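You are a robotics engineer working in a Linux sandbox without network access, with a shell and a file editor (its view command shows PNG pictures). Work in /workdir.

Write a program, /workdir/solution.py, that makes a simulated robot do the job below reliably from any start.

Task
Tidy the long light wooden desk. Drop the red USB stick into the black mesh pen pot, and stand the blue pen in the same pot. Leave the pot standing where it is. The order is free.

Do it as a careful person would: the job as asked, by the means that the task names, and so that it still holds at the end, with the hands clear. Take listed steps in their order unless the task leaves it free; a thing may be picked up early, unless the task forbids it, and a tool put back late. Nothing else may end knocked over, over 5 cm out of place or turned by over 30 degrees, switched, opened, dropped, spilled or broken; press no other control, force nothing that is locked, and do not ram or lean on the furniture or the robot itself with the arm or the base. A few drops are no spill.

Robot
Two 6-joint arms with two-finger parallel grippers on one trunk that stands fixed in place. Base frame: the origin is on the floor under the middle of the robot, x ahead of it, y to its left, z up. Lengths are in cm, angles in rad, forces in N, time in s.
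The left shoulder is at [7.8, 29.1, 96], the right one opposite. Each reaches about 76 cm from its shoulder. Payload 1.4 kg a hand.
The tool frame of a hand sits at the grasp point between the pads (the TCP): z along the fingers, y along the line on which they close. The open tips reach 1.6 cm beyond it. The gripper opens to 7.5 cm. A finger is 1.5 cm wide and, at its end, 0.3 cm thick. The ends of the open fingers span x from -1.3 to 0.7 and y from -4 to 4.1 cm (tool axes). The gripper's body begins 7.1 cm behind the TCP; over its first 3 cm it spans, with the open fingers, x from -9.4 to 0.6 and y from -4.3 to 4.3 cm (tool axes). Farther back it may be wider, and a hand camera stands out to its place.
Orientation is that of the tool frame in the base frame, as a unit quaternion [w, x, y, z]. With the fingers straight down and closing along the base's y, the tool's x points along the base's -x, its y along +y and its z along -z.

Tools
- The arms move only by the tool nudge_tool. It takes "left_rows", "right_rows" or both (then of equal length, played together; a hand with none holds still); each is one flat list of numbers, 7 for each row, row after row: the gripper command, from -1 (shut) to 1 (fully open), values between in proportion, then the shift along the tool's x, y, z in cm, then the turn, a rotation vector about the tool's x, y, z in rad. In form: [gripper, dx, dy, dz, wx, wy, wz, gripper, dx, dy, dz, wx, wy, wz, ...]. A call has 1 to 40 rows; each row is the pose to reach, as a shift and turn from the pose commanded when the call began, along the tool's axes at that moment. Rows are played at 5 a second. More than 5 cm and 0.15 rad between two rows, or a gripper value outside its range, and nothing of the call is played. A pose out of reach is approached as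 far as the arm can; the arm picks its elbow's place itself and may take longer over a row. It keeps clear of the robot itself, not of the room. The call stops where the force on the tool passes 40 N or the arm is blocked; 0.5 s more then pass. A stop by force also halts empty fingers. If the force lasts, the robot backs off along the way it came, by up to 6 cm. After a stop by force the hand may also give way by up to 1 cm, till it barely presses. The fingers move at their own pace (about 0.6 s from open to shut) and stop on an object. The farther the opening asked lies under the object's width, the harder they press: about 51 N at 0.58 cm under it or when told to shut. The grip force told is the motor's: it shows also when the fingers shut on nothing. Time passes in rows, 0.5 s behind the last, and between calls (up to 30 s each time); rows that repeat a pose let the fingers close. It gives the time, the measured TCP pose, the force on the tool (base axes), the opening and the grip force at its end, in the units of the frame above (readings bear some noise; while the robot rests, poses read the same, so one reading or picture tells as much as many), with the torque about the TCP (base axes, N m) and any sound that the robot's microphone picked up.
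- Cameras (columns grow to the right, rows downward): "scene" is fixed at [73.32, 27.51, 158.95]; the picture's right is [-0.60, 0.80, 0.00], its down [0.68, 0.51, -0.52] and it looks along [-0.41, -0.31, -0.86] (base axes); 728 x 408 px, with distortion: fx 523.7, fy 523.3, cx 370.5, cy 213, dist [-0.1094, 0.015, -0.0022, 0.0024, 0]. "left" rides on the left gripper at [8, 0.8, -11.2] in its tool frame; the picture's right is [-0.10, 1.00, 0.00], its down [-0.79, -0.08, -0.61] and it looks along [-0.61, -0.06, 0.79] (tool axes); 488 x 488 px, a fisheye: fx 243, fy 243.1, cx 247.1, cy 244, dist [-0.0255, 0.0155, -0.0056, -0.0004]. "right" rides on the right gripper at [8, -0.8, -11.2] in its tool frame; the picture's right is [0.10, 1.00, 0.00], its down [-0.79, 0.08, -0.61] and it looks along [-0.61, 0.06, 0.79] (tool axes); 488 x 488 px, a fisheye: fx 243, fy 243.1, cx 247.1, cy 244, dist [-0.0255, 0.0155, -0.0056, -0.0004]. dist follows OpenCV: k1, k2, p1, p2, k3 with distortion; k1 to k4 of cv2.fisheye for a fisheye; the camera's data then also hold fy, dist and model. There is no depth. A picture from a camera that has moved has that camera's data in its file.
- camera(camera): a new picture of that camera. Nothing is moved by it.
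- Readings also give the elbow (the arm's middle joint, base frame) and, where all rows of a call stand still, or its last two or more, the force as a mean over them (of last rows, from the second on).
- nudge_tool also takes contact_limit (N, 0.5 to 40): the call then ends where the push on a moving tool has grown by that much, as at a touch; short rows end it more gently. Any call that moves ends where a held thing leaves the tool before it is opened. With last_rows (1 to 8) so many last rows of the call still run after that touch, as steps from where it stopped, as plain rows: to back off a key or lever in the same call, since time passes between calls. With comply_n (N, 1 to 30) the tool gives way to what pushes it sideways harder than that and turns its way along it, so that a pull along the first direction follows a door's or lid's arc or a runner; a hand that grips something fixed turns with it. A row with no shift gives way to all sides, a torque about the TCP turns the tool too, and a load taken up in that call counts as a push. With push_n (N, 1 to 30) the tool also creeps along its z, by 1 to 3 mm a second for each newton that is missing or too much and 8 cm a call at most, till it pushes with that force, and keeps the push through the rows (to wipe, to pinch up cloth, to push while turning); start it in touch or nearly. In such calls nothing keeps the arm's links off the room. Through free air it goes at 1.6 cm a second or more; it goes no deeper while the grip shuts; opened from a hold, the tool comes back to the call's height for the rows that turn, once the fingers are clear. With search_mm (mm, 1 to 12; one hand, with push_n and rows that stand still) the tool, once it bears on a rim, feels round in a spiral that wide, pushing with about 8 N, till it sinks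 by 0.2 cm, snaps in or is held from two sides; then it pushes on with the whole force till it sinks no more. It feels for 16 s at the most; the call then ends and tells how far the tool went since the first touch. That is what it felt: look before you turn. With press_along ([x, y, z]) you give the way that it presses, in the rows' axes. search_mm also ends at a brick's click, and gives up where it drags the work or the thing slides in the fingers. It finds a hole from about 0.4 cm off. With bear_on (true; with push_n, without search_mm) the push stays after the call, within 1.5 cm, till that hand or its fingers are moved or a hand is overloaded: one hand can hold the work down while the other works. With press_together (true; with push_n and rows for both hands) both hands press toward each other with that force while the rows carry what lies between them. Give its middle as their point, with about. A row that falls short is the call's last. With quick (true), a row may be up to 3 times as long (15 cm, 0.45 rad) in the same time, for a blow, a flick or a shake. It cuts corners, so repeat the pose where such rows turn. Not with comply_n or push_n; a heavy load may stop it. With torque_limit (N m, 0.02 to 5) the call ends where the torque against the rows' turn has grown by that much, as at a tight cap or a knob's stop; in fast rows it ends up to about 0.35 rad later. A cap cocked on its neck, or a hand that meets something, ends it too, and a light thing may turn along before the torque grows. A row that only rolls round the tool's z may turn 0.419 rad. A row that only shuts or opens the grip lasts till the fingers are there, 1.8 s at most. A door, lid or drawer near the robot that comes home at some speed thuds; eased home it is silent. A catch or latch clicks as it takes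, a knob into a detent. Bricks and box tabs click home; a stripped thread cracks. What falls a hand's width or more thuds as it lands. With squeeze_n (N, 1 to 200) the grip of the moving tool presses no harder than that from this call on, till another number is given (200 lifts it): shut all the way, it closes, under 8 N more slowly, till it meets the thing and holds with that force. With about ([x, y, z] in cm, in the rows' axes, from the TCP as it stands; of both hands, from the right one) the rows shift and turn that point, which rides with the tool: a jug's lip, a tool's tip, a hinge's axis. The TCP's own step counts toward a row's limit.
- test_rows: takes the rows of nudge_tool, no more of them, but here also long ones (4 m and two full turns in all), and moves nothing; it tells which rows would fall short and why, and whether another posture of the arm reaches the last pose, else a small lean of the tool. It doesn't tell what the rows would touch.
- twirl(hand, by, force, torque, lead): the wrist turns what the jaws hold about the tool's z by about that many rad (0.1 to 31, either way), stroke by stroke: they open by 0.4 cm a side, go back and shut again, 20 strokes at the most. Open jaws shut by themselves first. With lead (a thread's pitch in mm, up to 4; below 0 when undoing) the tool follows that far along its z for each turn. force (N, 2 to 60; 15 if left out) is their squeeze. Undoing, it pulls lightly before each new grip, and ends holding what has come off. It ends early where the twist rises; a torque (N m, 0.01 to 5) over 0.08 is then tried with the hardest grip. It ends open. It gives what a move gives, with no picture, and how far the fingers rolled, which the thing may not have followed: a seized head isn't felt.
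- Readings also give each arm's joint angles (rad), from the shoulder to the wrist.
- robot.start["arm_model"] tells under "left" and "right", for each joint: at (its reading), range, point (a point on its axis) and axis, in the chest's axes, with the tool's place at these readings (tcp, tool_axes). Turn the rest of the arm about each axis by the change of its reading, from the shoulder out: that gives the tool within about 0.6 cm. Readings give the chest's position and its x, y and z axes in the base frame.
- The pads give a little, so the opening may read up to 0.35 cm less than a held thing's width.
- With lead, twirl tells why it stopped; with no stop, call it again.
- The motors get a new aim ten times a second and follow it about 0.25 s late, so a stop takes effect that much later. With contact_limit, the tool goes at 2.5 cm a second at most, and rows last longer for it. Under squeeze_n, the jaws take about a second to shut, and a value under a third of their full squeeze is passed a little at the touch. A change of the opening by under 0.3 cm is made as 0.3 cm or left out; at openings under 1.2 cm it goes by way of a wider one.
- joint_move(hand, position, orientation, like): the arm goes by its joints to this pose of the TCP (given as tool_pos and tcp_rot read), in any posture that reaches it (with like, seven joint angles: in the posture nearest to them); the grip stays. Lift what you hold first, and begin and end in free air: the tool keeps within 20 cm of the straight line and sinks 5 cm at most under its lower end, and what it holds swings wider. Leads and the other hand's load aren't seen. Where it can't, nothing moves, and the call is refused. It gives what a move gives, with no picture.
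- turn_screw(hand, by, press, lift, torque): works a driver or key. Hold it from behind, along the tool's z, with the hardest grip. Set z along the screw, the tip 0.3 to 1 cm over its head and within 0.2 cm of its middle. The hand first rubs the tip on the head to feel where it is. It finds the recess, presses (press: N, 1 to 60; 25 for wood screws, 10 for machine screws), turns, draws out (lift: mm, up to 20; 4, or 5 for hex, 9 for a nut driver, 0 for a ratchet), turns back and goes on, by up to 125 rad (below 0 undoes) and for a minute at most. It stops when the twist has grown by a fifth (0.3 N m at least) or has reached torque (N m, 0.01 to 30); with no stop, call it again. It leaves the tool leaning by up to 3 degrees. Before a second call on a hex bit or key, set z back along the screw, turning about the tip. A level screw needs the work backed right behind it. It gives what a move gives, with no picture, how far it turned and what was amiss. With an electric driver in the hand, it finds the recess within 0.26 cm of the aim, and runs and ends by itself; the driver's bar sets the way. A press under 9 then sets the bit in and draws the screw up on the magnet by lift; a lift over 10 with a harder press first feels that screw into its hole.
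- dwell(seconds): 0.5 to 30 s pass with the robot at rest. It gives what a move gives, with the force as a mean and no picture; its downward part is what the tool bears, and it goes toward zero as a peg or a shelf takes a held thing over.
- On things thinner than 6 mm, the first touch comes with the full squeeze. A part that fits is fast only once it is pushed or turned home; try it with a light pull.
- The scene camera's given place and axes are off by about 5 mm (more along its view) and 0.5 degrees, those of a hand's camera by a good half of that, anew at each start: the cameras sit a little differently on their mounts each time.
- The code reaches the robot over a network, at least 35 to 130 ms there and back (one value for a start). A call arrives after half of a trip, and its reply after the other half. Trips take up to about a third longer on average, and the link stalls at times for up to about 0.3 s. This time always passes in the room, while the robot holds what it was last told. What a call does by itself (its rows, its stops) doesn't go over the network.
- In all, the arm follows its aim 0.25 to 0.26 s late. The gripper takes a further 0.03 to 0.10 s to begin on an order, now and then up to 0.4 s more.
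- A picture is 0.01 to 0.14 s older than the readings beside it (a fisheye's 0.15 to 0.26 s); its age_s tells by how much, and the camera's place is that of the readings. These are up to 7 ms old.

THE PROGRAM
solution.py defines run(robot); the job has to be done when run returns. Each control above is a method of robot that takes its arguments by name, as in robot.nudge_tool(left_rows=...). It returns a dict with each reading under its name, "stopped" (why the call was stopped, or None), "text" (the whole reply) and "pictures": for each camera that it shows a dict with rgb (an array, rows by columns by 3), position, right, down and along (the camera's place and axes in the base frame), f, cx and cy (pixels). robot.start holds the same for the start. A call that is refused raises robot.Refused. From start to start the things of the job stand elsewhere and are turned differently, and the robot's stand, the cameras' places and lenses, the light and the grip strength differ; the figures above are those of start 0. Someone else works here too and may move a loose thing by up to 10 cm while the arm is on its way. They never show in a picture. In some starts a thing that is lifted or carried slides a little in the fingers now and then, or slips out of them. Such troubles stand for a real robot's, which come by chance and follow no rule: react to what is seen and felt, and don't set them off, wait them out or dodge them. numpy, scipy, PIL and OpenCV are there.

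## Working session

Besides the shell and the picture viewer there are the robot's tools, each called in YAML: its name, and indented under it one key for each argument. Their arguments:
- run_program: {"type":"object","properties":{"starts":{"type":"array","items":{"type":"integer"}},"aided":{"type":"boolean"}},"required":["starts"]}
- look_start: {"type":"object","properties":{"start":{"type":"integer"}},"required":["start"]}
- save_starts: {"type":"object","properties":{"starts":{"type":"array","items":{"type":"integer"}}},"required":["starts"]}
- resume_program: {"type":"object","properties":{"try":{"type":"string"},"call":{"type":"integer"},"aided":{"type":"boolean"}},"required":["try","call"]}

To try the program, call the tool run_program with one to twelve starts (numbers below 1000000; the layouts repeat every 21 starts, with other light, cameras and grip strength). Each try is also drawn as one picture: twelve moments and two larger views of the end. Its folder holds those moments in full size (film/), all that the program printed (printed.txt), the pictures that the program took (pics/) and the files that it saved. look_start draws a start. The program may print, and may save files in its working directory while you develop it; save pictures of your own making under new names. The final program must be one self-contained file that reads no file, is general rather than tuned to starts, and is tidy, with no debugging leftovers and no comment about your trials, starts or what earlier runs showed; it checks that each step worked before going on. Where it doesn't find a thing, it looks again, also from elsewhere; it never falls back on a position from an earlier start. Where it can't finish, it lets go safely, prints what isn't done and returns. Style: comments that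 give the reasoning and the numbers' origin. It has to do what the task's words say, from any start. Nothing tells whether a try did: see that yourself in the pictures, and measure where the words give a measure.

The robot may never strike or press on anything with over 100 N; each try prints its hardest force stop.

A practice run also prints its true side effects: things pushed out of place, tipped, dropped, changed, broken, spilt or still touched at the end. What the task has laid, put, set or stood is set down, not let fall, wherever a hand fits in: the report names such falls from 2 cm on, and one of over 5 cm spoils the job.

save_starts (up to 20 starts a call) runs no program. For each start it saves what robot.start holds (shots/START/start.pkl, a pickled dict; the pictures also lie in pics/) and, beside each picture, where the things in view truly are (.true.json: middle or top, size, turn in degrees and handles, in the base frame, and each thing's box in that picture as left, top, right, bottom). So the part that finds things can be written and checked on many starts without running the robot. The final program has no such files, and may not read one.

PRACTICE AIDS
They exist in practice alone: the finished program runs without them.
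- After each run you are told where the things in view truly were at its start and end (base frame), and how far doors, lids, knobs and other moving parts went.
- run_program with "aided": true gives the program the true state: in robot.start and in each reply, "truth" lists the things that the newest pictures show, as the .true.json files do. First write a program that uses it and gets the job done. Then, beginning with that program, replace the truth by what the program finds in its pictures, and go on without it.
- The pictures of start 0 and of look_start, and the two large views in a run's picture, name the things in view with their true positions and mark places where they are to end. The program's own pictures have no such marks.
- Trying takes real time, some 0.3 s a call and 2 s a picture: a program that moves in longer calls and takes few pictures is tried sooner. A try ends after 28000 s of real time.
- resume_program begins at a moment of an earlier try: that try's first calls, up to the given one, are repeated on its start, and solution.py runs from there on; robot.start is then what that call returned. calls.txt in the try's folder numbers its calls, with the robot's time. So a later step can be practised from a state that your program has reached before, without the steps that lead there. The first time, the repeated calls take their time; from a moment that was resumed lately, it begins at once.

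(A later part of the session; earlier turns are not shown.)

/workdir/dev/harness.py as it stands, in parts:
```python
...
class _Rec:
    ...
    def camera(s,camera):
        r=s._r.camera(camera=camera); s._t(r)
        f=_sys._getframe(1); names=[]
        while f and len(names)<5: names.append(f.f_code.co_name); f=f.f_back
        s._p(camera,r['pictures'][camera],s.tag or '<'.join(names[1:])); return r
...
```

```bash
cd /workdir/dev && cat p4_move.py p5_job.py; cat harness.py
```

```text
# ------------------------------------------------------------------ moving

class Link:
    """The robot, with its newest readings."""

    def __init__(self, robot):
        self.robot = robot
        self.reading = robot.start

    def nudge(self, hand, rows):
        try:
            self.reading = self.robot.nudge_tool(**{hand + "_rows": rows})
        except self.robot.Refused as refusal:
            raise Setback(f"a move was refused ({refusal})") from refusal

    def picture(self, camera):
        return View(self.robot.camera(camera=camera)["pictures"][camera])


class Arm:
    """One arm. Rows count from the commanded pose, which the robot does not report, so it is
    tracked here as aim; the soft joints leave the tool up to a centimetre from it."""

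    FULL_OPENING = 7.5

    def __init__(self, link, hand):
        self.link, self.hand = link, hand
        start = link.robot.start
        self.linkage = Linkage(start["arm_model"][hand], np.array(start["chest position"]))
        self.aim = self.pose
        self.opening = self.width
        self.bad_postures = []

    @property
    def pose(self):
        w, x, y, z = self.link.reading[self.hand + "_tcp_rot"]
        return (np.array(self.link.reading[self.hand + "_tool_pos"], float),
                Rotation.from_quat([x, y, z, w]).as_matrix())

    @property
    def width(self):
        return self.link.reading[self.hand + "_width"]

    @property
    def holds(self):
        """Shut on nothing, the fingers read under 0.2 cm; on the pen or a stick, 0.7 at least."""
        return self.opening == 0 and self.width > 0.5

    @property
    def upward_force(self):
        return self.link.reading[self.hand + "_contact_force"][2]

    @property
    def angles(self):
        """Of the measured pose, or of the nearest in reach: the model's arm may be a little short."""
        pos, axes = self.pose
        nearer = pos + np.outer(np.arange(0, 3, 0.2), unit(self.linkage.foot - pos))
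        angles = self.linkage.inverse(nearer, np.broadcast_to(axes, (len(nearer), 3, 3)))
        return angles[np.argmax(~np.isnan(angles).any(axis=1))]

    def look(self):
        return self.link.picture(self.hand)

    def hindered(self, why):
        """A setback for which the arm's posture may be to blame."""
        self.bad_postures.append(self.angles)
        return Setback(why)

    def play(self, positions, axes):
        """Pass through these poses, one a row."""
        gripper = float(np.clip(2 * self.opening / self.FULL_OPENING - 1, -1, 1))
        while len(positions):
            pos, frame = self.aim
            turns = Rotation.from_matrix(frame.T @ axes).as_rotvec()
            # Rotation vectors grow unevenly toward half a turn, so a long turn takes two calls.
            count = min([40, len(positions), *np.flatnonzero(np.linalg.norm(turns, axis=1) > 2.0)])
            rows = np.column_stack([np.full(len(turns), gripper), (positions - pos) @ frame, turns])
            self.link.nudge(self.hand, rows[:count].ravel().tolist())
            self.aim = positions[count - 1], axes[count - 1]
            positions, axes = positions[count:], axes[count:]
            stopped = self.link.reading["stopped"]
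            if stopped or np.linalg.norm(self.pose[0] - self.aim[0]) > 3.5:
                self.aim = self.pose  # a stop or a row that falls short resets the commanded pose
                if "left the tool" in str(stopped):
                    raise Setback("it slipped out of the fingers")
                raise self.hindered(f"the {self.hand} arm did not get through its move ({stopped})")

    def glide(self, pose_at, pace):
        """Follow pose_at(0..1), easing in and out, at up to pace cm and 0.1 rad a row."""
        fine = np.linspace(0, 1, 60)
        positions, axes = pose_at(fine)
        turns = Rotation.from_matrix(np.swapaxes(axes[:-1], 1, 2) @ axes[1:]).magnitude()
        rows = np.maximum(np.linalg.norm(np.diff(positions, axis=0), axis=1) / pace, turns / 0.1)
        spent = np.concatenate([[0], np.cumsum(rows + 1e-9)])
        count = int(np.ceil(1.3 * spent[-1]))
        t = np.arange(1, count + 1) / count
        eased = t - 0.3 * np.sin(2 * np.pi * t) / (2 * np.pi)
        self.play(*pose_at(np.interp(eased * spent[-1], spent, fine)))

    def shift(self, by, axes=None, pace=2.0):
        """Move the aim along a straight line, turning to the given axes on the way."""
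        start, frame = self.aim
        turn = np.zeros(3) if axes is None else Rotation.from_matrix(frame.T @ axes).as_rotvec()
        self.glide(lambda t: (start + np.outer(t, by),
                              frame @ Rotation.from_rotvec(np.outer(t, turn)).as_matrix()), pace)

    def steer(self, pos, axes=None, within=np.inf, pace=2.0):
        """Bring the measured position there, moving the aim by what is missing, and correct it
        until the level error is within the bound; friction allows about 0.2 cm."""
        for _ in range(4):
            self.shift(pos - self.pose[0], axes, pace)
            miss = pos - self.pose[0]
            if np.hypot(*miss[:2]) < within and abs(miss[2]) < 2 * within:
                return

    def travel(self, room, goal, load=None):
        """Go to the goal's angles by joint moves, by way of higher poses if that gives more room."""
        start = self.linkage.inverse(*self.aim)
        if np.isnan(start).any():
            start = self.angles

        def raised(angles, by):
            pos, axes, _ = self.linkage.forward(angles)
            return self.linkage.inverse(pos + by * UP, axes)

        def along(stops, t):
            return np.column_stack([np.interp(t, np.linspace(0, 1, len(stops)), joint)
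                                    for joint in np.transpose(stops)])

        def costs(stops):
            return room.cost(along(stops, np.linspace(0, 1, 12 * len(stops))[1:]), load)

        def rating(stops):
            """The mean tells ways apart whose worst moment is their common start or goal."""
            each = costs(stops)
            return each.max() + 3 * each.mean() + 0.1 * len(stops)

        ways = [[start, goal], [start, resting(self.hand), goal]]
        for by in (4.0, 8.0, 14.0):
            ways += [[start, raised((start + goal) / 2, by), goal],
                     [start, raised(start, by), raised(goal, by), goal]]
        way = min(ways, key=rating)
        # An arm that already stands too near something may still move away from it.
        if costs(way).max() >= FORBIDDEN + room.cost(start[None], load)[0]:
            self.bad_postures.append(goal)
            raise Setback(f"there is no clear way for the {self.hand} arm")
        self.glide(lambda t: self.linkage.forward(along(way, t))[:2], pace=3.5)

    def set_opening(self, opening):
        """Move the fingers only; four still rows give them time to arrive."""
        self.opening = opening
        self.play(np.array([self.aim[0]] * 4), np.array([self.aim[1]] * 4))

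    def sink(self, lowest):
        """Go down in steps until something stops the hand, or to the lowest height.

        Joint friction swamps a light force, but the height tells: two steps of 0.4 cm that the
        hand does not follow are a touch of some 5 N. A folded arm is so much stiffer that one
        such step shows plainly in the force."""
        stalls = 0
        for _ in range(10):
            height, push = self.pose[0][2], self.upward_force
            if height < lowest:
                return
            self.shift(-0.4 * UP)
            stalls = stalls + 1 if height - self.pose[0][2] < 0.1 else 0
            if stalls == 2 or (stalls == 1 and self.upward_force > push + 5.0):
                return

    def touch_down(self, expected_z):
        """Rest the fingertips on the desk. Heights are read to some millimetres, and tilted open
        fingers touch up to 0.7 cm early."""
        above = self.pose[0][2] - expected_z
        if above > 1.0:
            self.shift((0.5 - above) * UP, pace=0.8)
        self.sink(expected_z - 0.8)
        if self.pose[0][2] > expected_z + 1.5:
            raise self.hindered("the hand did not get down to the desk")


# ------------------------------------------------------------------ the job

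ROUNDS = 12  # for each thing; every slip, and every time that it is moved, costs one
# A close look takes in some 30 cm round its spot, so these cover all that the arms reach.
SEARCH_SPOTS = [np.array([x, y, DESK_Z]) for x in (48.0, 28.0) for y in (0.0, -25.0, 25.0)]


def agree(a, b, distance, degrees):
    """Whether two sightings of a lying thing differ by less than that."""
    return apart(a.centre, b.centre) < distance and abs(dot(a.axis, b.axis)) > np.cos(np.radians(degrees))


class Job:
    """One arm works at a time while the other rests."""

    def __init__(self, robot):
        self.link = Link(robot)
        self.arms = {hand: Arm(self.link, hand) for hand in HANDS}
        self.arm = self.arms["left"]  # the one at work
        self.pot = None  # the middle of its rim
        self.desk = None
        self.held = None
        self.last_seen = None  # where the thing in work last lay
        self.maybe_in_pot = False

    def room(self, hand):
        """The surroundings of this arm, with the other at rest."""
        arm, other = self.arms[hand], self.arms[HANDS[hand == "left"]]
        return Surroundings(arm.linkage, other.linkage.spheres(resting(other.hand)),
                            self.pot, self.desk, arm.bad_postures)

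    def rooms(self):
        return {hand: self.room(hand) for hand in HANDS}

    def rest(self, hands=HANDS):
        for hand in hands:
            if not np.allclose(self.arms[hand].angles, resting(hand), atol=0.1):
                self.arm = self.arms[hand]
                self.arm.travel(self.room(hand), resting(hand))

    def go(self, hand, angles):
        self.rest(set(HANDS) - {hand})
        self.arm = self.arms[hand]
        self.arm.travel(self.room(hand), angles, self.held and self.held.points)

    def go_to_pose(self, hand, pos, axes):
        self.go(hand, self.arms[hand].linkage.inverse(pos, axes))

    def back_off(self):
        """Straight up, the way the hand came down, until it and its load are clear of the pot.
        A slip can stop this move too, so it is tried more than once."""
        for _ in range(3):
            points = HAND[:, :3] if self.held is None else np.vstack([HAND[:, :3], self.held.points])
            missing = RIM_Z + 3.0 - to_base(*self.arm.pose, points)[:, 2].min()
            try:
                if missing > 1.0:
                    self.arm.shift(missing * UP)
                return
            except Setback as setback:
                print(f"Backing off: {setback}.")

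    def look_closely(self, spot):
        """A picture of the spot by the hand that has the most room there, or None."""
        plans = {hand: plan_look(self.room(hand), spot) for hand in HANDS}
        hand = min(HANDS, key=lambda each: plans[each][1] + 0.5 * (each != self.arm.hand))
        if plans[hand][1] >= FORBIDDEN:
            return None
        self.go(hand, plans[hand][0])
        return self.arm.look()

    def close_looks(self, spots):
        return filter(None, map(self.look_closely, spots))

    def survey(self):
        """Find the pot and map the desk. The first picture shows what the resting arms hide."""
        self.rest()
        views = [self.link.picture(camera) for camera in CAMERAS]
        views.append(View(self.link.robot.start["pictures"]["scene"]))
        fixed = [view for view in views if not view.fisheye]
        for view in chain(fixed, self.close_looks(SEARCH_SPOTS)):
            pot = find_pot(view)
            if pot is not None:
                self.pot, self.desk = pot, Desk(views, pot)
                return
        raise Setback("the pot is nowhere to be seen")

    def sight_pot(self, view):
        """The rim as the hand's camera shows it, or None. Hand and scene camera disagree by up to
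        3.5 cm; more means that the pot has been moved, and that the plan no longer holds."""
        rim = fit_pot(view, self.pot)
        if rim is not None and apart(rim, self.pot) > 5.0:
            self.pot = np.array([*rim[:2], RIM_Z])
            raise Setback("the pot is not where it was seen before")
        return rim

    def locate(self, kind):
        """Look for the thing: at first from afar, later where it last lay, then all over."""
        if self.last_seen is None:
            self.rest()
            first = map(self.link.picture, CAMERAS)
        else:
            first = self.close_looks([self.last_seen])
        for view in chain(first, self.close_looks(SEARCH_SPOTS)):
            lying = find_lying(view, kind)
            if lying:
                self.last_seen = lying.centre
                return lying
        self.last_seen = None
        raise Setback("it is nowhere to be seen")

    def sight_again(self, view, lying):
        seen = find_lying(view, lying.kind)
        if seen is None:
            raise self.arm.hindered("it does not show under the hand")
        self.last_seen = seen.centre
        return seen

    def hover(self, lying):
        """Bring a hand over the thing, planning anew while its camera shows it elsewhere."""
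        for _ in range(3):
            hand, grip = plan_grip(self.rooms(), lying)
            pos, axes = grip.pose(lying)
            self.arms[hand].opening = lying.kind.width + 2.2  # 1.1 cm a side for aiming errors
            self.go_to_pose(hand, pos + HIGH * UP, axes)
            view, planned = self.arm.look(), lying
            lying = self.sight_again(view, planned)
            if apart(lying.centre, self.pot) < 20.0:  # near enough for the hand to meet the pot
                self.sight_pot(view)
            pos, axes = grip.pose(lying)
            fits = descent_cost(self.room(hand), pos[None], axes[None])[0] < FORBIDDEN
            if fits and agree(lying, planned, 4.0, 20):
                return grip, lying
        raise Setback("the looks do not agree on where it lies")

    def pick(self, lying):
        """Take the thing and lift it. The nearer the hand, the less its misread tilt matters, so
        the last aim is taken with the fingertips just over the thing."""
        grip, lying = self.hover(lying)
        arm, (pos, axes) = self.arm, grip.pose(lying)
        arm.steer(pos + (HIGH - 1.0) * UP, axes)
        arm.steer(pos + LOW * UP, within=0.4)
        from_above, lying = lying, self.sight_again(arm.look(), lying)
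        if not agree(lying, from_above, 2.5, 15):
            raise Setback("it was moved while the hand came down")
        pos, axes = grip.pose(lying)
        arm.steer(pos + LOW * UP, axes, within=0.25)
        arm.touch_down(pos[2])
        self.held = grip.held(lying)  # the fingers may have it even if their move is stopped
        arm.set_opening(0.0)
        if not arm.holds or arm.width > lying.kind.width + 0.6:
            self.let_go()
            raise arm.hindered("the fingers did not close on it")
        arm.shift(pos + HIGH * UP - arm.aim[0])

    def check_hold(self):
        """Make sure that the thing is still held, and see how the pen sits in the fingers now."""
        if not self.arm.holds:
            raise Setback("it slipped out of the fingers")
        if self.held.kind is PEN:
            pen = pen_in_hand(self.arm.look(), self.arm.pose, self.held)
            if pen is None:
                self.regrip()
            self.held = pen

    def let_go(self):
        """Open just enough to free the thing, so that the fingers sweep against nothing."""
        self.arm.set_opening(self.arm.width + 1.3)
        self.held = None

    def lay_down(self):
        self.back_off()
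        pos, axes = plan_lay_down(self.rooms(), self.arm.hand, self.held)
        self.go_to_pose(self.arm.hand, pos + HIGH * UP, axes)
        self.last_seen = pos + axes @ self.held.centre
        self.arm.steer(pos + LOW * UP)
        self.arm.touch_down(pos[2])
        self.let_go()
        self.back_off()

    def regrip(self):
        self.lay_down()
        raise Setback("it was laid down for a better grip")

    def place(self):
        """Bring the held thing into the pot and let go. The pot is sighted by the camera of the
        same hand, so the hand's misreading drops out as the thing closes in on it."""
        arm = self.arm
        self.check_hold()
        planned = self.held
        axes, cost = plan_drop(self.room(arm.hand), planned)
        if cost >= FORBIDDEN:
            self.regrip()
        self.maybe_in_pot = True
        self.go_to_pose(arm.hand, *pot_look(planned, self.pot, axes))
        rim = self.sight_pot(arm.look())
        if rim is None:
            raise arm.hindered("the pot does not show from there")
        rim[2] = max(rim[2], RIM_Z)  # seen from the side, a misread tilt may put it too low
        arm.steer(way_in(planned, rim, axes)[0], axes)
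        self.check_hold()
        if abs(self.held.swing - planned.swing) > np.radians(12):  # it would lean against the wall
            raise Setback("it swung in the fingers")
        arm.steer(way_in(self.held, rim, arm.pose[1])[0], within=0.4)
        arm.steer(way_in(self.held, rim, arm.pose[1])[1])
        # This close, the pot's foot may lie outside the picture and the rim show edge-on.
        from_afar, rim = rim, fit_pot(arm.look(), rim, spread=1.0, least=POT_SEEN / 2)
        if rim is None or apart(rim, from_afar) > 2.5:
            raise arm.hindered("it is not over the middle of the pot")
        _, part, last = way_in(self.held, rim, arm.pose[1])
        arm.steer(part, within=0.3)
        arm.steer(last + (1.5 if self.held.kind is PEN else 0.0) * UP, pace=1.0)
        if self.held.kind is PEN:  # it may meet the stick, up to 1.8 cm high, before the floor
            arm.sink(last[2] + 0.2)
        self.let_go()
        arm.shift(4.0 * UP - 6.0 * arm.aim[1][:, 2])  # back along the fingers, and up off the pen
        self.back_off()

    def shows_in_pot(self, kind):
        view = self.look_closely(self.pot - POT_HEIGHT / 2 * UP)
        rim = view and self.sight_pot(view)
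        if rim is None:
            raise self.arm.hindered("the pot does not show from there")
        return seen_in_pot(view, kind, rim)

    def put_in_pot(self, kind):
        """Work on the thing until it shows in the pot; tells whether it does."""
        self.last_seen, self.maybe_in_pot = None, False
        for _ in range(ROUNDS):
            try:
                if self.desk is None:
                    self.survey()
                if self.held is None:
                    if self.maybe_in_pot and self.shows_in_pot(kind):
                        return True
                    self.pick(self.locate(kind))
                self.place()
            except Setback as setback:
                print(f"The {kind.name}: {setback}.")
                self.recover()
        return False

    def recover(self):
        self.back_off()
        if not self.arm.holds:
            self.held = None

    def withdraw(self):
        """Lay down what is still held and rest both arms; tells whether that worked."""
        for _ in range(3):
            try:
                if self.held:
                    self.lay_down()
                self.rest()
                return True
            except Setback as setback:
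                print(f"Withdrawing: {setback}.")
                self.recover()
        return False


def run(robot):
    job = Job(robot)
    for kind in (USB, PEN):
        done = job.held is None and job.put_in_pot(kind)
        print(f"The {kind.name} is in the pot." if done else f"Not done: the {kind.name} is not in the pot.")
        if not job.withdraw():
            print("Not done: the hands are not clear.")


import pickle as _pickle, traceback as _tb, sys as _sys
class _Rec:
    def __init__(s, robot):
        s._r=robot; s.start=robot.start; s.Refused=robot.Refused; s.log=[]; s.tag=''; s.last=robot.start
        s.moves=[]; s.truth={}; s._t(robot.start)
        for c,p in robot.start['pictures'].items(): s._p(c,p,'start')
    def _t(s,r):
        for t in r.get('truth',[]) or []: s.truth[t['name']]=t
    def _p(s,c,p,tag):
        s.log.append(dict(tag=tag,cam=c,pic=p,truth=dict(s.truth),reading={k:v for k,v in s.last.items() if k not in('pictures','text','truth')}))
    def camera(s,camera):
        r=s._r.camera(camera=camera); s._t(r)
        f=_sys._getframe(1); names=[]
        while f and len(names)<5: names.append(f.f_code.co_name); f=f.f_back
        s._p(camera,r['pictures'][camera],s.tag or '<'.join(names[1:])); return r
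    def __getattr__(s,n):
        def call(**k):
            r=getattr(s._r,n)(**k); s._t(r)
            if 'left_tool_pos' in r: s.last=r
            f=_sys._getframe(1); names=[]
            while f and len(names)<8: names.append(f.f_code.co_name); f=f.f_back
            s.moves.append(('<'.join(x for x in names if x not in('nudge','play','glide','run','put_in_pot')),list(k)[0][:-5],{a:b for a,b in r.items() if a not in('pictures','text','truth')}))
            x=r['text'].split('chest axes')[-1].split('\n',1)[1:]
            if x and x[0].strip() and 'so far' not in x[0]: print('   [robot]',r.get('time'),x[0].strip()[:200])
            return r
        return call
_scores=[]; _climb=climb; _cur=[None]
def climb(*a):
    b,sc=_climb(*a); f=_sys._getframe(1); n=[]
    while f and len(n)<3: n.append(f.f_code.co_name); f=f.f_back
    k=_sys._getframe(1).f_locals.get('kind')
    _scores.append(('<'.join(n),k.name if k else '',float(sc),len(_cur[0].log)-1,b.tolist())); return b,sc
_run=run
def run(robot):
    rec=_cur[0]=_Rec(robot)
    try: _run(rec)
    finally: _pickle.dump(rec.log,open('log.pkl','wb')); _pickle.dump((_scores,rec.moves),open('scores.pkl','wb'))
```

```bash
cd /workdir/dev && cat t_plan.py t_moved.py && ls /workdir | head -40 && time python t_plan.py
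```

```text
from final import *
from geo import load
import base,time,sys,glob,pickle
class R: pass
def job_for(i):
    s,T=load(i); r=R(); r.start=s; j=Job(r); T=T['scene']
    j.pot=np.array([*T['pen pot']['centre'][:2],RIM_Z]); V=[View(p) for p in s['pictures'].values()]
    for d in sorted(glob.glob('/workdir/runs/*')):
        if int(d.split('start')[-1])%21==i and '012' not in d[:18] and int(d[14:17])>=5:
            try: L=pickle.load(open(d+'/log.pkl','rb'))
            except Exception: continue
            es=[e for e in L if e['tag'].startswith('survey') or (e['tag']=='start' and e['cam']=='scene')]
            if len(es)>=4: V=[View(e['pic']) for e in es]
    j.desk=Desk(V,j.pot)
    return j,T
def one(i):
    j,T=job_for(i); rs=j.rooms(); t=time.time(); o=[]
    for k,n in ((USB,'usb stick'),(PEN,'pen')):
        ly=Lying(k,np.array(T[n]['centre']),heading(np.radians(T[n]['yaw'])))
        h,g=plan_grip(rs,ly); ax,c=plan_drop(rs[h],g.held(ly)); dc=descent_cost(rs[h],*[a[None] for a in g.pose(ly)])[0]
        p,a=plan_lay_down(rs,h,g.held(ly)); cen=p+a@g.held(ly).centre
        o.append(f"{h[0]} s{g.sense(ly):.0f} p{np.degrees(g.pitch):.0f} sd{np.degrees(g.side):.0f} sk{np.degrees(g.skew):.0f} sl{g.slide} c{dc:.2f} (drop {c:.2f} tilt {np.degrees(np.arccos(-ax[2,2])):.0f}) lay {cen[:2].round()}")
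    looks=[min(plan_look(r,sp)[1] for r in rs.values()) for sp in SEARCH_SPOTS]
    return f"{i} pot {j.pot[:2].round()} "+' | '.join(o)+f" looks {np.round(looks,1)}"
if __name__=='__main__':
    from multiprocessing import Pool
    print('\n'.join(Pool(2).map(one,range(21))))
from t_plan import *
from multiprocessing import Pool
def f(i):
    j,T=job_for(i); rs=j.rooms(); rng=np.random.default_rng(i); out=[]
    for k,n in ((USB,'usb stick'),(PEN,'pen')):
        c=0
        while c<12:
            ly=Lying(k,np.array(T[n]['centre'])+rng.uniform(5,10)*heading(rng.uniform(0,6.3)),heading(np.radians(T[n]['yaw']+rng.uniform(-30,30))))
            pts=ly.centre+np.outer(np.linspace(-.5,.5,9)*k.length,ly.axis)
            if (apart(pts,j.pot)<4+k.width/2+.5).any(): continue
            if (j.desk.bare_radius(pts)<=0).mean()>.3: continue
            c+=1
            try: h,g=plan_grip(rs,ly); cost=descent_cost(rs[h],*[a[None] for a in g.pose(ly)])[0]; dr=plan_drop(rs[h],g.held(ly))[1]
            except Setback: g=None
            out.append((i,k.name,ly.centre[:2].round(1).tolist(),round(float(np.degrees(np.arctan2(ly.axis[1],ly.axis[0])))),round(float(apart(pts,j.pot).min()),1),None if g is None else (h[0],round(float(cost),1),round(float(dr),1),round(np.degrees(g.pitch)),round(np.degrees(g.side)),round(np.degrees(g.skew)),float(g.slide))))
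    return out
if __name__=='__main__':
    R=sum(Pool().map(f,range(21)),[])
    for k in(USB,PEN):
        rs=[r for r in R if r[1]==k.name]; print(k.name,len(rs),'none',sum(r[5] is None for r in rs),'skew',sum(r[5] is not None and r[5][5]!=0 for r in rs))
        for r in rs:
            if r[5] is None or r[5][1]>1.5 or r[5][2]>100 or abs(r[5][4])>20: print('  ',r)
dev
pics
runs
shots
solution.py
start0
tbl.py
0 pot [55.  8.] r s-1 p5 sd0 sk0 sl0.0 c0.00 (drop 0.28 tilt 40) lay [32.  8.] | l s-1 p-5 sd-6 sk0 sl0.0 c0.05 (drop 0.00 tilt 80) lay [36. 28.] looks [0. 0. 0. 0. 0. 0.]
1 pot [ 38. -10.] r s-1 p-20 sd0 sk0 sl0.0 c0.01 (drop 0.49 tilt 30) lay [36.  4.] | r s-1 p5 sd18 sk0 sl0.0 c0.20 (drop 0.02 tilt 70) lay [36. 12.] looks [0. 0. 0. 0. 0. 0.]
2 pot [42. -2.] r s-1 p-25 sd0 sk0 sl0.0 c0.02 (drop 0.50 tilt 30) lay [44. 12.] | l s1 p10 sd0 sk0 sl0.0 c0.02 (drop 0.00 tilt 65) lay [36. 28.] looks [0. 0. 0. 0. 0. 0.]
3 pot [39. -7.] r s-1 p5 sd-12 sk0 sl0.0 c0.56 (drop 0.28 tilt 40) lay [32. 12.] | l s-1 p15 sd0 sk0 sl0.0 c0.00 (drop 0.00 tilt 60) lay [32. 20.] looks [0. 0. 0. 0. 0. 0.]
4 pot [61. -3.] r s1 p5 sd0 sk0 sl0.0 c0.06 (drop 0.29 tilt 50) lay [36.  8.] | l s-1 p0 sd0 sk0 sl0.0 c0.05 (drop 0.21 tilt 80) lay [36. 12.] looks [0. 0. 0. 0. 0. 0.]
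5 pot [ 38. -11.] r s-1 p0 sd6 sk0 sl0.0 c0.67 (drop 0.32 tilt 40) lay [40.  8.] | l s1 p10 sd6 sk0 sl0.0 c0.19 (drop 0.00 tilt 65) lay [36. 20.] looks [0. 0. 0. 0. 0. 0.]
6 pot [ 46. -16.] r s1 p-20 sd-6 sk0 sl0.0 c0.11 (drop 0.47 tilt 40) lay [36.  4.] | r s-1 p5 sd6 sk0 sl0.0 c0.04 (drop 0.00 tilt 70) lay [36.  8.] looks [0. 0. 0. 0. 0. 0.]
7 pot [42. -0.] r s-1 p-5 sd0 sk0 sl0.0 c0.00 (drop 0.37 tilt 40) lay [32.  8.] | l s-1 p10 sd0 sk0 sl0.0 c0.00 (drop 0.00 tilt 65) lay [32. 20.] looks [0. 0. 0. 0. 0. 0.]
8 pot [52. -4.] r s-1 p-10 sd0 sk0 sl0.0 c0.00 (drop 0.42 tilt 50) lay [36.  8.] | l s1 p10 sd0 sk0 sl0.0 c0.00 (drop 0.00 tilt 65) lay [32.  8.] looks [0. 0. 0. 0. 0. 0.]
9 pot [50. -9.] r s-1 p10 sd0 sk0 sl0.0 c0.08 (drop 0.24 tilt 40) lay [36.  4.] | l s-1 p0 sd0 sk0 sl0.0 c0.00 (drop 0.00 tilt 75) lay [32. 24.] looks [0. 0. 0. 0. 0. 0.]
10 pot [57.  4.] r s-1 p-15 sd-6 sk0 sl0.0 c0.00 (drop 0.54 tilt 50) lay [48. -4.] | r s-1 p10 sd0 sk0 sl0.0 c0.00 (drop 0.58 tilt 75) lay [36. 16.] looks [0. 0. 0. 0. 0. 0.]
11 pot [45. -1.] r s1 p15 sd12 sk0 sl0.0 c1.20 (drop 0.20 tilt 40) lay [36. 16.] | l s1 p10 sd0 sk0 sl0.0 c0.00 (drop 0.00 tilt 65) lay [32. 20.] looks [0. 0. 0. 0. 0. 0.]
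12 pot [53. -1.] r s-1 p-15 sd-6 sk0 sl0.0 c0.30 (drop 0.47 tilt 30) lay [ 52. -20.] | l s-1 p15 sd6 sk-20 sl0.0 c0.03 (drop 0.00 tilt 60) lay [56. 20.] looks [0. 0. 0. 0. 0. 0.]
13 pot [38.  5.] r s-1 p15 sd0 sk0 sl0.0 c0.07 (drop 0.20 tilt 40) lay [ 48. -12.] | l s-1 p10 sd6 sk0 sl0.0 c0.71 (drop 0.01 tilt 65) lay [52. -0.] looks [0. 0. 0. 0. 0. 0.]
14 pot [32. -3.] l s1 p5 sd6 sk0 sl0.0 c0.00 (drop 0.28 tilt 40) lay [36. 24.] | l s-1 p10 sd0 sk0 sl0.0 c0.00 (drop 0.01 tilt 65) lay [40. 24.] looks [0. 0. 0. 0. 0. 0.]
15 pot [41. -6.] r s-1 p-20 sd0 sk0 sl0.0 c0.08 (drop 0.49 tilt 30) lay [40. 12.] | l s-1 p10 sd0 sk0 sl0.0 c0.00 (drop 0.00 tilt 65) lay [36. 20.] looks [0. 0. 0. 0. 0. 0.]
16 pot [35.  6.] r s-1 p-15 sd0 sk0 sl0.0 c0.17 (drop 0.47 tilt 30) lay [48.  4.] | l s1 p5 sd-12 sk0 sl0.0 c0.83 (drop 0.04 tilt 70) lay [32. 32.] looks [0. 0. 0. 0. 0. 0.]
17 pot [40. -2.] r s1 p5 sd0 sk0 sl0.0 c0.00 (drop 0.28 tilt 40) lay [28.  4.] | l s1 p10 sd0 sk0 sl0.0 c0.00 (drop 0.00 tilt 65) lay [36. 28.] looks [0. 0. 0. 0. 0. 0.]
18 pot [ 32. -14.] r s1 p5 sd0 sk0 sl0.0 c0.00 (drop 0.34 tilt 40) lay [36.  4.] | l s-1 p10 sd0 sk0 sl0.0 c0.00 (drop 0.00 tilt 65) lay [44. 16.] looks [0. 0. 0. 0. 0. 0.]
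19 pot [ 45. -10.] r s1 p-5 sd-12 sk0 sl0.0 c0.03 (drop 0.37 tilt 40) lay [36.  8.] | l s-1 p10 sd-6 sk0 sl0.0 c0.00 (drop 0.00 tilt 65) lay [32. 16.] looks [0. 0. 0. 0. 0. 0.]
20 pot [47.  4.] r s1 p5 sd6 sk0 sl0.0 c0.00 (drop 0.28 tilt 40) lay [32.  4.] | l s-1 p10 sd0 sk0 sl0.0 c0.00 (drop 0.00 tilt 65) lay [40. 28.] looks [0. 0. 0. 0. 0. 0.]
real	0m36.470s
user	1m1.740s
sys	0m2.256s
```

```bash
cd /workdir/dev && cat moves.py sheet.py inject1.py inject2.py t_touch.py; ls /workdir/tries 2>/dev/null | tail -30
```

```text
import pickle,sys,numpy as np,base
S,M=pickle.load(open(f'/workdir/runs/{sys.argv[1]}/scores.pkl','rb'))
t0,t1=map(float,sys.argv[2:4])
for n,h,r in M:
    if t0<=r['time']<=t1:
        p,R=base.pose(r,h); print(f"{r['time']:6.1f} {h[0]} {n:45s}",p,'z',R[:,2].round(2),'w',r[h+'_width'],'F',r[h+'_contact_force'],r['stopped'] or '')
import pickle,sys,cv2,numpy as np
def sheet(run,sel,out='/workdir/pics/h.png',cols=4,size=366):
    L=pickle.load(open(f'/workdir/runs/{run}/log.pkl','rb')); ims=[]
    for i,e in enumerate(L):
        if sel(i,e):
            im=e['pic']['rgb'][...,::-1]; im=np.clip(255*(im/255.)**.7,0,255).astype(np.uint8)
            k=size/max(im.shape[:2]); im=cv2.resize(im,None,fx=k,fy=k,interpolation=cv2.INTER_AREA)
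            o=np.zeros((size,size,3),np.uint8); o[:im.shape[0],:im.shape[1]]=im[:size,:size]
            cv2.putText(o,f"{i} {e['cam'][0]} {e['tag'][:30]}",(3,14),0,.5,(0,255,255),1); ims.append(o)
    while len(ims)%cols: ims.append(ims[0]*0)
    cv2.imwrite(out,np.vstack([np.hstack(ims[i:i+cols]) for i in range(0,len(ims),cols)]))
if __name__=='__main__':
    sheet(sys.argv[1],eval('lambda i,e:'+sys.argv[2]),cols=int(sys.argv[3]) if len(sys.argv)>3 else 4,size=int(sys.argv[4]) if len(sys.argv)>4 else 366)

# fault injection: blind scene camera, forced detours
_View=View
def View(p):
    if p['model']!='fisheye': p=dict(p,rgb=np.full_like(p['rgb'],90))
    return _View(p)
_pg=plan_grip; _pd=plan_drop; _n={USB:0,PEN:0}; _force=[False]
def plan_drop(room,held):
    a,c=_pd(room,held)
    import sys
    if sys._getframe(1).f_code.co_name=='place' and held.kind is USB and _n[USB]==0: _n[USB]=1; return a,1e3
    return a,c
def plan_grip(rooms,lying):
    h,g=_pg(rooms,lying)
    if lying.kind is PEN and _n[PEN]<2:
        _n[PEN]+=1
        for g2 in (replace(g,slide=4.8 if _n[PEN]==1 else 9.6,skew=np.radians(20 if _n[PEN]==1 else 0)),replace(g,slide=4.8)):
            if descent_cost(rooms[h],*[a[None] for a in g2.pose(lying)])[0]<3: print('forced',g2.slide,g2.skew); return h,g2
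    return h,g

# fault injection: the pot is believed 8 cm off; or the pen can never be placed
_survey=Job.survey; _sight=Job.sight_pot; ROUNDS=12
def survey(self):
    _survey(self); a=(self.pot[0]*7)%6.28; self.pot=self.pot+8*heading(a); print('pot believed at',self.pot.round(1))
Job.survey=survey
_place=Job.place
def place(self):
    if self.held.kind is PEN and self.link.robot.start['left_tool_pos'][0]%1<0.5:
        global ROUNDS
        self.check_hold(); raise Setback('injected')
    _place(self)
Job.place=place
import pickle,glob,sys,numpy as np,base
peak=[]
for d in sorted(glob.glob('/workdir/runs/'+sys.argv[1])):
    S,M=pickle.load(open(d+'/scores.pkl','rb')); seq=[]
    for n,h,r in M+[('','left',None)]:
        if ('touch_down<pick' in n or 'set_opening<pick' in n):
            seq.append(('c' if 'set_op' in n else 's',r[h+'_tool_pos'][2],r[h+'_contact_force'][2],r[h+'_width'])); R=base.pose(r,h)[1]
        elif seq:
            side=np.degrees(np.arcsin(R[2,1])); peak.append(max(s[2] for s in seq))
            if abs(side)>9 or peak[-1]>14 or seq[-1][0]=='c' and seq[-2][0]=='c': print(d[-12:],f'side {side:.0f}',' '.join(f"{k}{z:.2f}/{f:.0f}"+(f"w{w}" if k=='c' else '') for k,z,f,w in seq))
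            seq=[]
print(len(peak),np.percentile(peak,[10,50,90,100]))
```

```bash
cd /workdir/dev && sed -i 's/(j.desk.bare_radius(pts)<=0)/(Desk.read(j.desk.to_edge,pts)<=0)/' t_moved.py && nproc && (time timeout 570 python t_moved.py > moved_a.txt); grep -E "^(USB|pen)" moved_a.txt; grep -c . moved_a.txt; cat moved_a.txt | head -90
```

```text
2
USB stick 252 none 0 skew 14
pen 252 none 0 skew 21
23
USB stick 252 none 0 skew 14
   (2, 'USB stick', [62.5, -10.6], 1, 19.4, ('r', 3.4, 0.5, -40, -12, 0, 0.0))
   (3, 'USB stick', [56.9, -9.7], -15, 15.2, ('r', 2.6, 0.2, 15, 0, -20, 0.0))
   (6, 'USB stick', [65.3, -26.6], 163, 19.1, ('r', 3.5, 0.5, -40, -12, 0, 0.0))
   (6, 'USB stick', [62.7, -22.1], 177, 15.0, ('r', 3.5, 0.5, -30, -12, 0, 0.0))
   (6, 'USB stick', [55.2, -19.6], -155, 8.0, ('r', 1.9, 0.4, -10, 0, 0, 0.0))
   (10, 'USB stick', [62.0, -3.7], -24, 7.2, ('r', 1.1, 0.7, -20, -24, 0, 0.0))
   (11, 'USB stick', [54.0, -12.2], -44, 11.8, ('r', 1.7, 0.4, -5, -12, 0, 0.0))
   (11, 'USB stick', [62.7, -8.1], -24, 16.3, ('r', 3.4, 0.2, 20, 12, -20, 0.0))
   (11, 'USB stick', [63.3, -8.3], -23, 16.9, ('r', 3.6, 0.2, 20, 12, -20, 0.0))
   (11, 'USB stick', [54.0, -6.3], -49, 8.0, ('r', 2.4, 0.3, 0, -12, 0, 0.0))
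   (11, 'USB stick', [62.0, -4.2], -26, 14.6, ('l', 2.0, 0.5, -40, -6, -20, 0.0))
   (15, 'USB stick', [45.8, -10.4], 45, 6.3, ('r', 1.3, 0.5, -15, -24, 0, 0.0))
   (15, 'USB stick', [51.3, -7.5], -3, 7.1, ('r', 2.4, 0.3, 0, -12, 0, 0.0))
pen 252 none 0 skew 21
   (1, 'pen', [55.9, 12.3], 144, 28.8, ('l', 0.1, 203.4, -5, -6, 0, 9.6))
   (1, 'pen', [58.4, 11.9], 125, 29.7, ('l', 0.0, 203.5, -10, -12, 0, 9.6))
   (3, 'pen', [27.2, -0.3], -12, 7.1, ('r', 0.2, 202.1, 15, 0, 0, 9.6))
   (3, 'pen', [25.8, -1.3], -35, 7.5, ('r', 0.3, 202.1, 5, 0, 0, 9.6))
   (12, 'pen', [63.1, 18.9], 143, 21.9, ('l', 0.2, 203.2, -15, -6, 0, 9.6))
   (12, 'pen', [70.3, 10.0], 91, 17.8, ('l', 0.9, 429.5, -45, -18, 20, 9.6))
   (12, 'pen', [67.7, 9.5], 135, 17.8, ('l', 0.0, 416.4, -35, -6, 0, 9.6))
   (12, 'pen', [71.2, 10.5], 100, 20.0, ('l', 1.0, 429.2, -45, -12, 20, 9.6))
real	2m44.421s
user	4m50.227s
sys	0m4.842s
```

```bash
cd /workdir && ls runs | tail -30; d=$(ls -d runs/*start300); echo $d; cat $d/printed.txt; cd dev; python moves.py $(basename $d) 0 400 | tail -60
```

```text
016_start228
016_start229
016_start230
016_start236
016_start243
016_start247
017_start247
017_start300
017_start301
017_start302
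017_start303
017_start304
017_start305
017_start306
017_start307
017_start308
017_start309
017_start310
018_start311
018_start312
018_start313
018_start314
018_start315
018_start316
018_start317
018_start318
018_start319
018_start320
018_start337
018_start358
runs/017_start300
   [robot] 35.1 heard: thud
The USB stick is in the pot.
The pen: it was moved while the hand came down.
   [robot] 72.3 heard: thud, thud
The pen: the pot does not show from there.
The pen: the pot does not show from there.
The pen: the pot does not show from there.
The pen: the pot does not show from there.
The pen: the pot does not show from there.
The pen: the pot does not show from there.
The pen: the pot does not show from there.
The pen: the pot does not show from there.
The pen: the pot does not show from there.
The pen: the pot does not show from there.
The pen: the pot does not show from there.
Not done: the pen is not in the pot.
  13.9 r shift<steer<pick                              [ 56.7  -29.7   74.22] z [ 0.35  0.1  -0.93] w 3.99 F [1.2, -1.0, 1.3] 
  14.9 r shift<steer<pick                              [ 56.7  -29.24  74.22] z [ 0.35  0.11 -0.93] w 3.99 F [0.3, -1.6, 1.6] 
  16.2 r shift<touch_down<pick                         [ 56.8  -29.24  72.48] z [ 0.35  0.11 -0.93] w 3.99 F [-0.8, 0.4, 2.2] 
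  17.0 r shift<sink<touch_down<pick                    [ 56.67 -29.24  72.03] z [ 0.35  0.11 -0.93] w 3.99 F [-2.1, -0.2, 2.8] 
  17.8 r shift<sink<touch_down<pick                    [ 56.66 -29.23  71.99] z [ 0.35  0.11 -0.93] w 3.99 F [-4.1, -0.2, 4.1] 
  18.5 r shift<sink<touch_down<pick                    [ 56.66 -29.22  72.  ] z [ 0.35  0.11 -0.93] w 3.99 F [-5.4, -0.2, 5.8] 
  20.1 r set_opening<pick<<module>                     [ 56.77 -29.51  71.9 ] z [ 0.35  0.1  -0.93] w 1.75 F [-5.5, -0.3, 4.9] 
  22.4 r shift<pick                                    [ 56.39 -29.34  82.73] z [ 0.32  0.11 -0.94] w 1.75 F [3.9, 0.3, -2.6] 
  27.2 r travel<go<go_to_pose<place                    [ 46.23 -17.08  89.36] z [ 0.62  0.17 -0.76] w 1.75 F [-1.2, -1.7, 2.9] 
  29.0 r shift<steer<place                             [ 45.3  -15.54  86.75] z [ 0.62  0.17 -0.76] w 1.75 F [0.0, -0.1, 4.1] 
  29.8 r shift<steer<place                             [ 45.18 -15.72  86.53] z [ 0.62  0.17 -0.76] w 1.75 F [1.3, 0.9, 2.1] 
  30.7 r shift<steer<place                             [ 45.22 -15.69  84.46] z [ 0.62  0.17 -0.76] w 1.75 F [2.3, 0.2, 1.5] 
  32.0 r shift<steer<place                             [ 45.1  -15.86  84.34] z [ 0.62  0.17 -0.76] w 1.75 F [1.1, 1.4, -0.8] 
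  33.4 r shift<steer<place                             [ 45.05 -15.97  82.05] z [ 0.63  0.17 -0.76] w 1.75 F [-0.7, 0.2, 3.0] 
  35.1 r set_opening<let_go<place                      [ 45.05 -15.96  82.02] z [ 0.63  0.17 -0.76] w 3.04 F [0.4, 0.2, 2.7] 
  37.1 r shift<place                                   [ 41.1  -17.28  89.66] z [ 0.61  0.16 -0.77] w 3.04 F [3.3, 1.0, -2.4] 
  39.1 r travel<go<look_closely<shows_in_pot           [ 41.52 -19.65  96.3 ] z [ 0.24  0.12 -0.96] w 3.04 F [-2.0, -0.6, -1.1] 
  41.6 r travel<rest<withdraw                          [ 29.48 -26.74  99.13] z [ 0.32  0.21 -0.92] w 3.04 F [2.8, 1.2, 1.8] 
  45.9 r travel<go<go_to_pose<hover<pick               [39.06 -4.47 84.13] z [-0.1  -0.08 -0.99] w 3.04 F [-9.7, -5.8, -0.8] 
  47.1 r shift<steer<pick                              [38.24 -2.43 82.83] z [-0.1  -0.08 -0.99] w 3.04 F [-0.7, -1.0, 0.6] 
  48.8 r shift<steer<pick                              [38.69 -1.99 74.48] z [-0.09 -0.08 -0.99] w 3.04 F [-2.9, -1.7, 2.5] 
  49.6 r shift<steer<pick                              [38.17 -2.44 73.74] z [-0.11 -0.08 -0.99] w 3.04 F [3.2, 1.8, 0.0] 
  51.8 r shift<back_off<recover                        [37.8  -2.74 83.43] z [-0.12 -0.1  -0.99] w 3.04 F [1.0, -0.6, -2.4] 
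  54.4 r travel<go<look_closely<locate                 [34.14 -8.14 92.11] z [-0.   -0.01 -1.  ] w 3.04 F [5.5, 2.6, 0.5] 
  61.2 r travel<go<go_to_pose<hover<pick               [33.55 -7.92 83.83] z [ 0.13 -0.09 -0.99] w 3.04 F [2.0, 2.0, -0.5] 
  62.1 r travel<go<go_to_pose<hover<pick               [33.41 -7.65 83.51] z [ 0.14 -0.09 -0.99] w 3.04 F [2.9, 1.6, -0.8] 
  63.8 r shift<steer<pick                              [33.89 -7.28 83.28] z [ 0.16 -0.07 -0.99] w 3.04 F [-0.8, -0.2, 1.4] 
  65.6 r shift<steer<pick                              [33.76 -7.6  74.3 ] z [ 0.16 -0.07 -0.99] w 3.04 F [-1.4, 0.0, 3.4] 
  66.6 r shift<steer<pick                              [33.76 -8.08 74.08] z [ 0.15 -0.07 -0.99] w 3.04 F [1.2, 1.6, 0.3] 
  68.0 r shift<touch_down<pick                         [33.75 -8.26 72.21] z [ 0.15 -0.08 -0.99] w 3.04 F [-1.7, -0.7, 1.5] 
  68.7 r shift<sink<touch_down<pick                    [33.81 -8.18 71.85] z [ 0.15 -0.08 -0.99] w 3.04 F [-0.9, -0.8, 2.2] 
  69.5 r shift<sink<touch_down<pick                    [33.81 -8.19 71.81] z [ 0.15 -0.08 -0.99] w 3.04 F [-3.2, -2.4, 5.3] 
  70.8 r shift<sink<touch_down<pick                    [33.76 -8.3  71.8 ] z [ 0.15 -0.09 -0.98] w 3.31 F [-3.4, -2.2, 8.9] 
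  72.3 r set_opening<pick<<module>                     [34.19 -7.65 71.79] z [ 0.17 -0.06 -0.98] w 1.1 F [-2.4, -2.4, 6.8] 
  74.7 r shift<pick                                    [33.54 -8.25 83.22] z [ 0.14 -0.1  -0.98] w 1.1 F [0.1, -1.5, -2.0] 
  80.5 r travel<go<go_to_pose<place                    [ 36.24 -17.49  91.37] z [ 0.7   0.25 -0.66] w 1.1 F [4.4, 3.1, -0.2] 
  83.0 r travel<go<go_to_pose<place                    [ 36.21 -19.56  94.35] z [ 0.87  0.23 -0.43] w 1.1 F [2.7, 3.6, -1.2] 
  88.9 r travel<go<go_to_pose<place                    [ 39.08 -24.55  94.77] z [ 0.64  0.64 -0.42] w 1.1 F [-1.7, 0.8, 0.0] 
  93.8 r travel<go<go_to_pose<place                    [ 36.27 -14.25  94.6 ] z [ 0.87 -0.23 -0.43] w 1.1 F [0.4, -0.2, 2.6] 
 100.3 r travel<go<go_to_pose<place                    [ 37.36 -22.32  94.29] z [ 0.78  0.45 -0.43] w 1.1 F [5.2, -0.5, 0.5] 
 106.2 r travel<go<go_to_pose<place                    [ 35.9  -16.94  94.44] z [ 0.9   0.   -0.43] w 1.1 F [4.3, 2.0, 1.7] 
 112.7 r travel<go<go_to_pose<place                    [ 41.32 -26.21  94.72] z [ 0.46  0.78 -0.43] w 1.06 F [0.3, -0.7, 1.9] 
 120.4 r travel<go<go_to_pose<place                    [ 37.33 -11.83  94.21] z [ 0.78 -0.45 -0.43] w 1.06 F [0.3, -2.7, -0.4] 
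 129.2 r travel<go<go_to_pose<place                    [ 44.07 -25.31  94.13] z [ 0.23  0.85 -0.48] w 1.06 F [-0.1, 0.1, 0.2] 
 137.0 r travel<go<go_to_pose<place                    [ 36.46 -15.7   89.97] z [ 0.22 -0.5  -0.84] w 1.06 F [1.1, -1.0, 0.6] 
 140.2 r travel<go<go_to_pose<place                    [39.47 -9.7  94.21] z [ 0.64 -0.64 -0.44] w 1.06 F [1.8, 2.7, -0.1] 
 148.6 r travel<go<go_to_pose<place                    [ 39.02 -23.71  90.04] z [-0.03  0.63 -0.77] w 1.06 F [0.2, 1.1, -1.1] 
 151.6 r travel<go<go_to_pose<place                    [ 43.78 -26.98  93.81] z [ 0.23  0.87 -0.43] w 1.06 F [-0.5, 0.9, -0.9] 
 158.6 r travel<go<go_to_pose<place                    [ 38.08 -19.29  94.08] z [ 0.85  0.23 -0.47] w 1.06 F [2.4, 1.3, 1.8] 
 165.4 r travel<go<go_to_pose<lay_down<withdraw        [42.76  3.38 84.06] z [-0.05  0.12 -0.99] w 1.06 F [0.9, 1.0, 0.6] 
 167.3 r shift<steer<lay_down<withdraw                 [42.78  3.81 74.67] z [-0.05  0.12 -0.99] w 1.06 F [0.7, -0.3, 2.5] 
 168.9 r shift<touch_down<lay_down<withdraw            [42.63  3.97 72.54] z [-0.06  0.12 -0.99] w 1.06 F [-5.0, -3.0, 2.7] 
 169.6 r shift<sink<touch_down<lay_down<withdraw       [42.62  4.16 72.32] z [-0.06  0.13 -0.99] w 1.06 F [-5.4, -4.5, 3.3] 
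 170.4 r shift<sink<touch_down<lay_down<withdraw       [42.67  4.26 72.16] z [-0.06  0.14 -0.99] w 1.06 F [-0.9, -0.6, 2.8] 
 171.1 r shift<sink<touch_down<lay_down<withdraw       [42.69  4.26 72.01] z [-0.06  0.14 -0.99] w 1.03 F [-4.0, -3.3, 5.6] 
 171.9 r shift<sink<touch_down<lay_down<withdraw       [42.69  4.27 71.98] z [-0.06  0.14 -0.99] w 1.03 F [-6.0, -5.0, 7.1] 
 172.7 r shift<sink<touch_down<lay_down<withdraw       [42.68  4.3  71.94] z [-0.06  0.14 -0.99] w 1.03 F [-6.3, -4.6, 8.2] 
 174.8 r set_opening<let_go<lay_down<withdraw          [42.7   4.27 72.04] z [-0.06  0.14 -0.99] w 2.36 F [3.0, 1.1, 0.0] 
 176.9 r shift<back_off<lay_down<withdraw              [42.    3.76 80.91] z [-0.09  0.11 -0.99] w 2.36 F [6.3, 3.1, -1.8] 
 181.5 r travel<rest<withdraw                          [ 29.41 -26.62  99.02] z [ 0.31  0.21 -0.93] w 2.36 F [1.6, 0.6, 2.9] 
```

```bash
cd /workdir/runs/017_start300 && ls . film pics | head -80 && cat calls.txt | sed -n 1,80p | cut -c1-160
```

```text
.:
calls.txt
film
film.png
log.pkl
pics
printed.txt
scores.pkl
solution.py

film:
00_0s.png
01_6s.png
02_17s.png
03_35s.png
04_47s.png
05_61s.png
06_80s.png
07_94s.png
08_113s.png
09_137s.png
10_159s.png
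11_182s.png

pics:
000_left.json
000_left.png
000_right.json
000_right.png
000_scene.json
000_scene.png
004_scene.json
004_scene.png
005_left.json
005_left.png
006_right.json
006_right.png
007_scene.json
007_scene.png
009_right.json
009_right.png
014_right.json
014_right.png
025_right.json
025_right.png
030_right.json
030_right.png
037_right.json
037_right.png
040_scene.json
040_scene.png
042_right.json
042_right.png
047_right.json
047_right.png
051_right.json
051_right.png
055_right.json
055_right.png
058_right.json
058_right.png
068_right.json
068_right.png
072_right.json
072_right.png
073_right.json
073_right.png
076_right.json
076_right.png
077_right.json
077_right.png
079_right.json
079_right.png
080_right.json
080_right.png
084_right.json
084_right.png
085_right.json
085_right.png
088_right.json
1 2.9 s nudge_tool
2 5.1 s nudge_tool
3 5.1 s camera
4 5.2 s camera
5 5.3 s camera
6 5.8 s camera
7 9.6 s nudge_tool
8 9.7 s camera
9 11.4 s nudge_tool
10 13.2 s nudge_tool
11 13.9 s nudge_tool
12 14.0 s camera
13 14.9 s nudge_tool
14 16.2 s nudge_tool
15 17.0 s nudge_tool
16 17.8 s nudge_tool
17 18.5 s nudge_tool
18 20.1 s nudge_tool
19 22.4 s nudge_tool
20 27.2 s nudge_tool
21 27.3 s camera
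22 29.0 s nudge_tool
23 29.8 s nudge_tool
24 30.7 s nudge_tool
25 30.8 s camera
26 32.0 s nudge_tool
27 33.4 s nudge_tool
28 35.1 s nudge_tool
29 37.1 s nudge_tool
30 39.1 s nudge_tool
31 39.1 s camera
32 41.6 s nudge_tool
33 41.6 s camera
34 45.9 s nudge_tool
35 45.9 s camera
36 47.1 s nudge_tool
37 48.8 s nudge_tool
38 49.6 s nudge_tool
39 49.6 s camera
40 51.8 s nudge_tool
41 54.4 s nudge_tool
42 54.5 s camera
43 61.2 s nudge_tool
44 62.1 s nudge_tool
45 62.3 s camera
46 63.8 s nudge_tool
47 65.6 s nudge_tool
48 65.6 s camera
49 66.6 s nudge_tool
50 68.0 s nudge_tool
51 68.7 s nudge_tool
52 69.5 s nudge_tool
53 70.8 s nudge_tool
54 72.3 s nudge_tool
55 74.7 s nudge_tool
56 74.7 s camera
57 80.5 s nudge_tool
58 83.0 s nudge_tool
59 83.1 s camera
60 83.6 s camera
61 88.9 s nudge_tool
62 88.9 s camera
63 89.5 s camera
64 93.8 s nudge_tool
65 93.8 s camera
66 94.4 s camera
67 100.3 s nudge_tool
68 100.4 s camera
69 101.0 s camera
70 106.2 s nudge_tool
71 106.3 s camera
72 106.8 s camera
73 112.7 s nudge_tool
74 112.8 s camera
75 113.5 s camera
76 120.4 s nudge_tool
77 120.4 s camera
78 121.1 s camera
79 129.2 s nudge_tool
80 129.3 s camera
```

```bash
cd /workdir && cat > solution.py <<'EOF'
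import numpy as np
def run(robot):
    def show(tag,r): print(tag, r['time'], r['right_tool_pos'], r['right_width'], r['right_grasp_force'], r['right_contact_force'], r['text'].split('chest axes')[-1][-120:])
    show('start',robot.start)
    robot.camera(camera='scene'); robot.camera(camera='right')
    r=robot.nudge_tool(right_rows=[-1,0,0,0,0,0,0]*1, squeeze_n=5); show('gentle',r)
    robot.camera(camera='scene'); robot.camera(camera='right')
    r=robot.nudge_tool(right_rows=[-1,0,0,0,0,0,0]*4, squeeze_n=200); show('firm',r)
    robot.camera(camera='scene'); robot.camera(camera='right')
EOF
```

```text
(no output)
```

resume_program:
  try: "017_start300"
  call: 53

```text
start 300: the program ran to its end; ended at 75 s after 8 calls; force stops 0; side effects: pen is still touched; picture: runs/019_start300/film.png
truly, at the start (base frame, cm): usb stick middle [56.8, -29.3, 70.4], turned -179.0 degrees; pen pot middle [46.1, -16.0, 74.9], turned 7.0 degrees; pen middle [34.2, -2.7, 70.5], turned -11.0 degrees
truly, at the end (base frame, cm): usb stick middle [46.4, -17.6, 70.8], turned -106.0 degrees; pen pot middle [46.6, -18.0, 74.9], turned 8.0 degrees; pen middle [38.3, -10.6, 70.4], turned -29.0 degrees; aa battery middle [67.5, -24.7, 70.7], turned 45.0 degrees; pink plastic box middle [25.8, 56.9, 75.5], turned 53.0 degrees; white tissue pack middle [76.4, -9.2, 74.4], turned 55.0 degrees; white paper tissue middle [76.2, -9.2, 81.7], its own corners [[81.6, -11.8, 75.2], [71.5, -6.0, 75.4], [69.7, -4.5, 88.1], [82.3, -14.2, 88.1]], 11% lying open; thick old television middle [71.2, 29.2, 99.0], turned -40.0 degrees
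start 70.8 [33.73, -8.29, 71.81] 3.31 0.0 [-4.5, -2.9, 9.1] : [[1.0, 0.0, 0.0002], [0.0, 1.0, 0.0], [-0.0002, 0.0, 1.0]]
gentle 73.8 [34.19, -7.73, 71.77] 1.18 6.6 [-2.3, -0.9, 6.1] : [[1.0, 0.0, 0.0001], [0.0, 1.0, 0.0], [-0.0001, 0.0, 1.0]]
firm 75.2 [34.18, -7.74, 71.77] 1.14 53.1 [-2.2, -1.4, 7.5] : [[1.0, 0.0, 0.0001], [0.0, 1.0, 0.0], [-0.0001, 0.0, 1.0]]
```

```bash
cd /workdir/runs/019_start300 && ls pics && python - <<'EOF'
import cv2,glob,numpy as np
fs=sorted(glob.glob('pics/*_right.png'))[-3:]; ss=sorted(glob.glob('pics/*_scene.png'))[-3:]
print(fs,ss)
a=np.hstack([cv2.imread(f) for f in fs]); b=np.hstack([cv2.resize(cv2.imread(f)[60:304,150:394],(488,488)) for f in ss])
im=np.vstack([a,b]); cv2.imwrite('/workdir/pics/h.png',(255*(im/255.)**.7).astype(np.uint8))
EOF
```

```text
066_scene.json
066_scene.png
067_right.json
067_right.png
069_scene.json
069_scene.png
070_right.json
070_right.png
072_scene.json
072_scene.png
073_right.json
073_right.png
['pics/067_right.png', 'pics/070_right.png', 'pics/073_right.png'] ['pics/066_scene.png', 'pics/069_scene.png', 'pics/072_scene.png']
```

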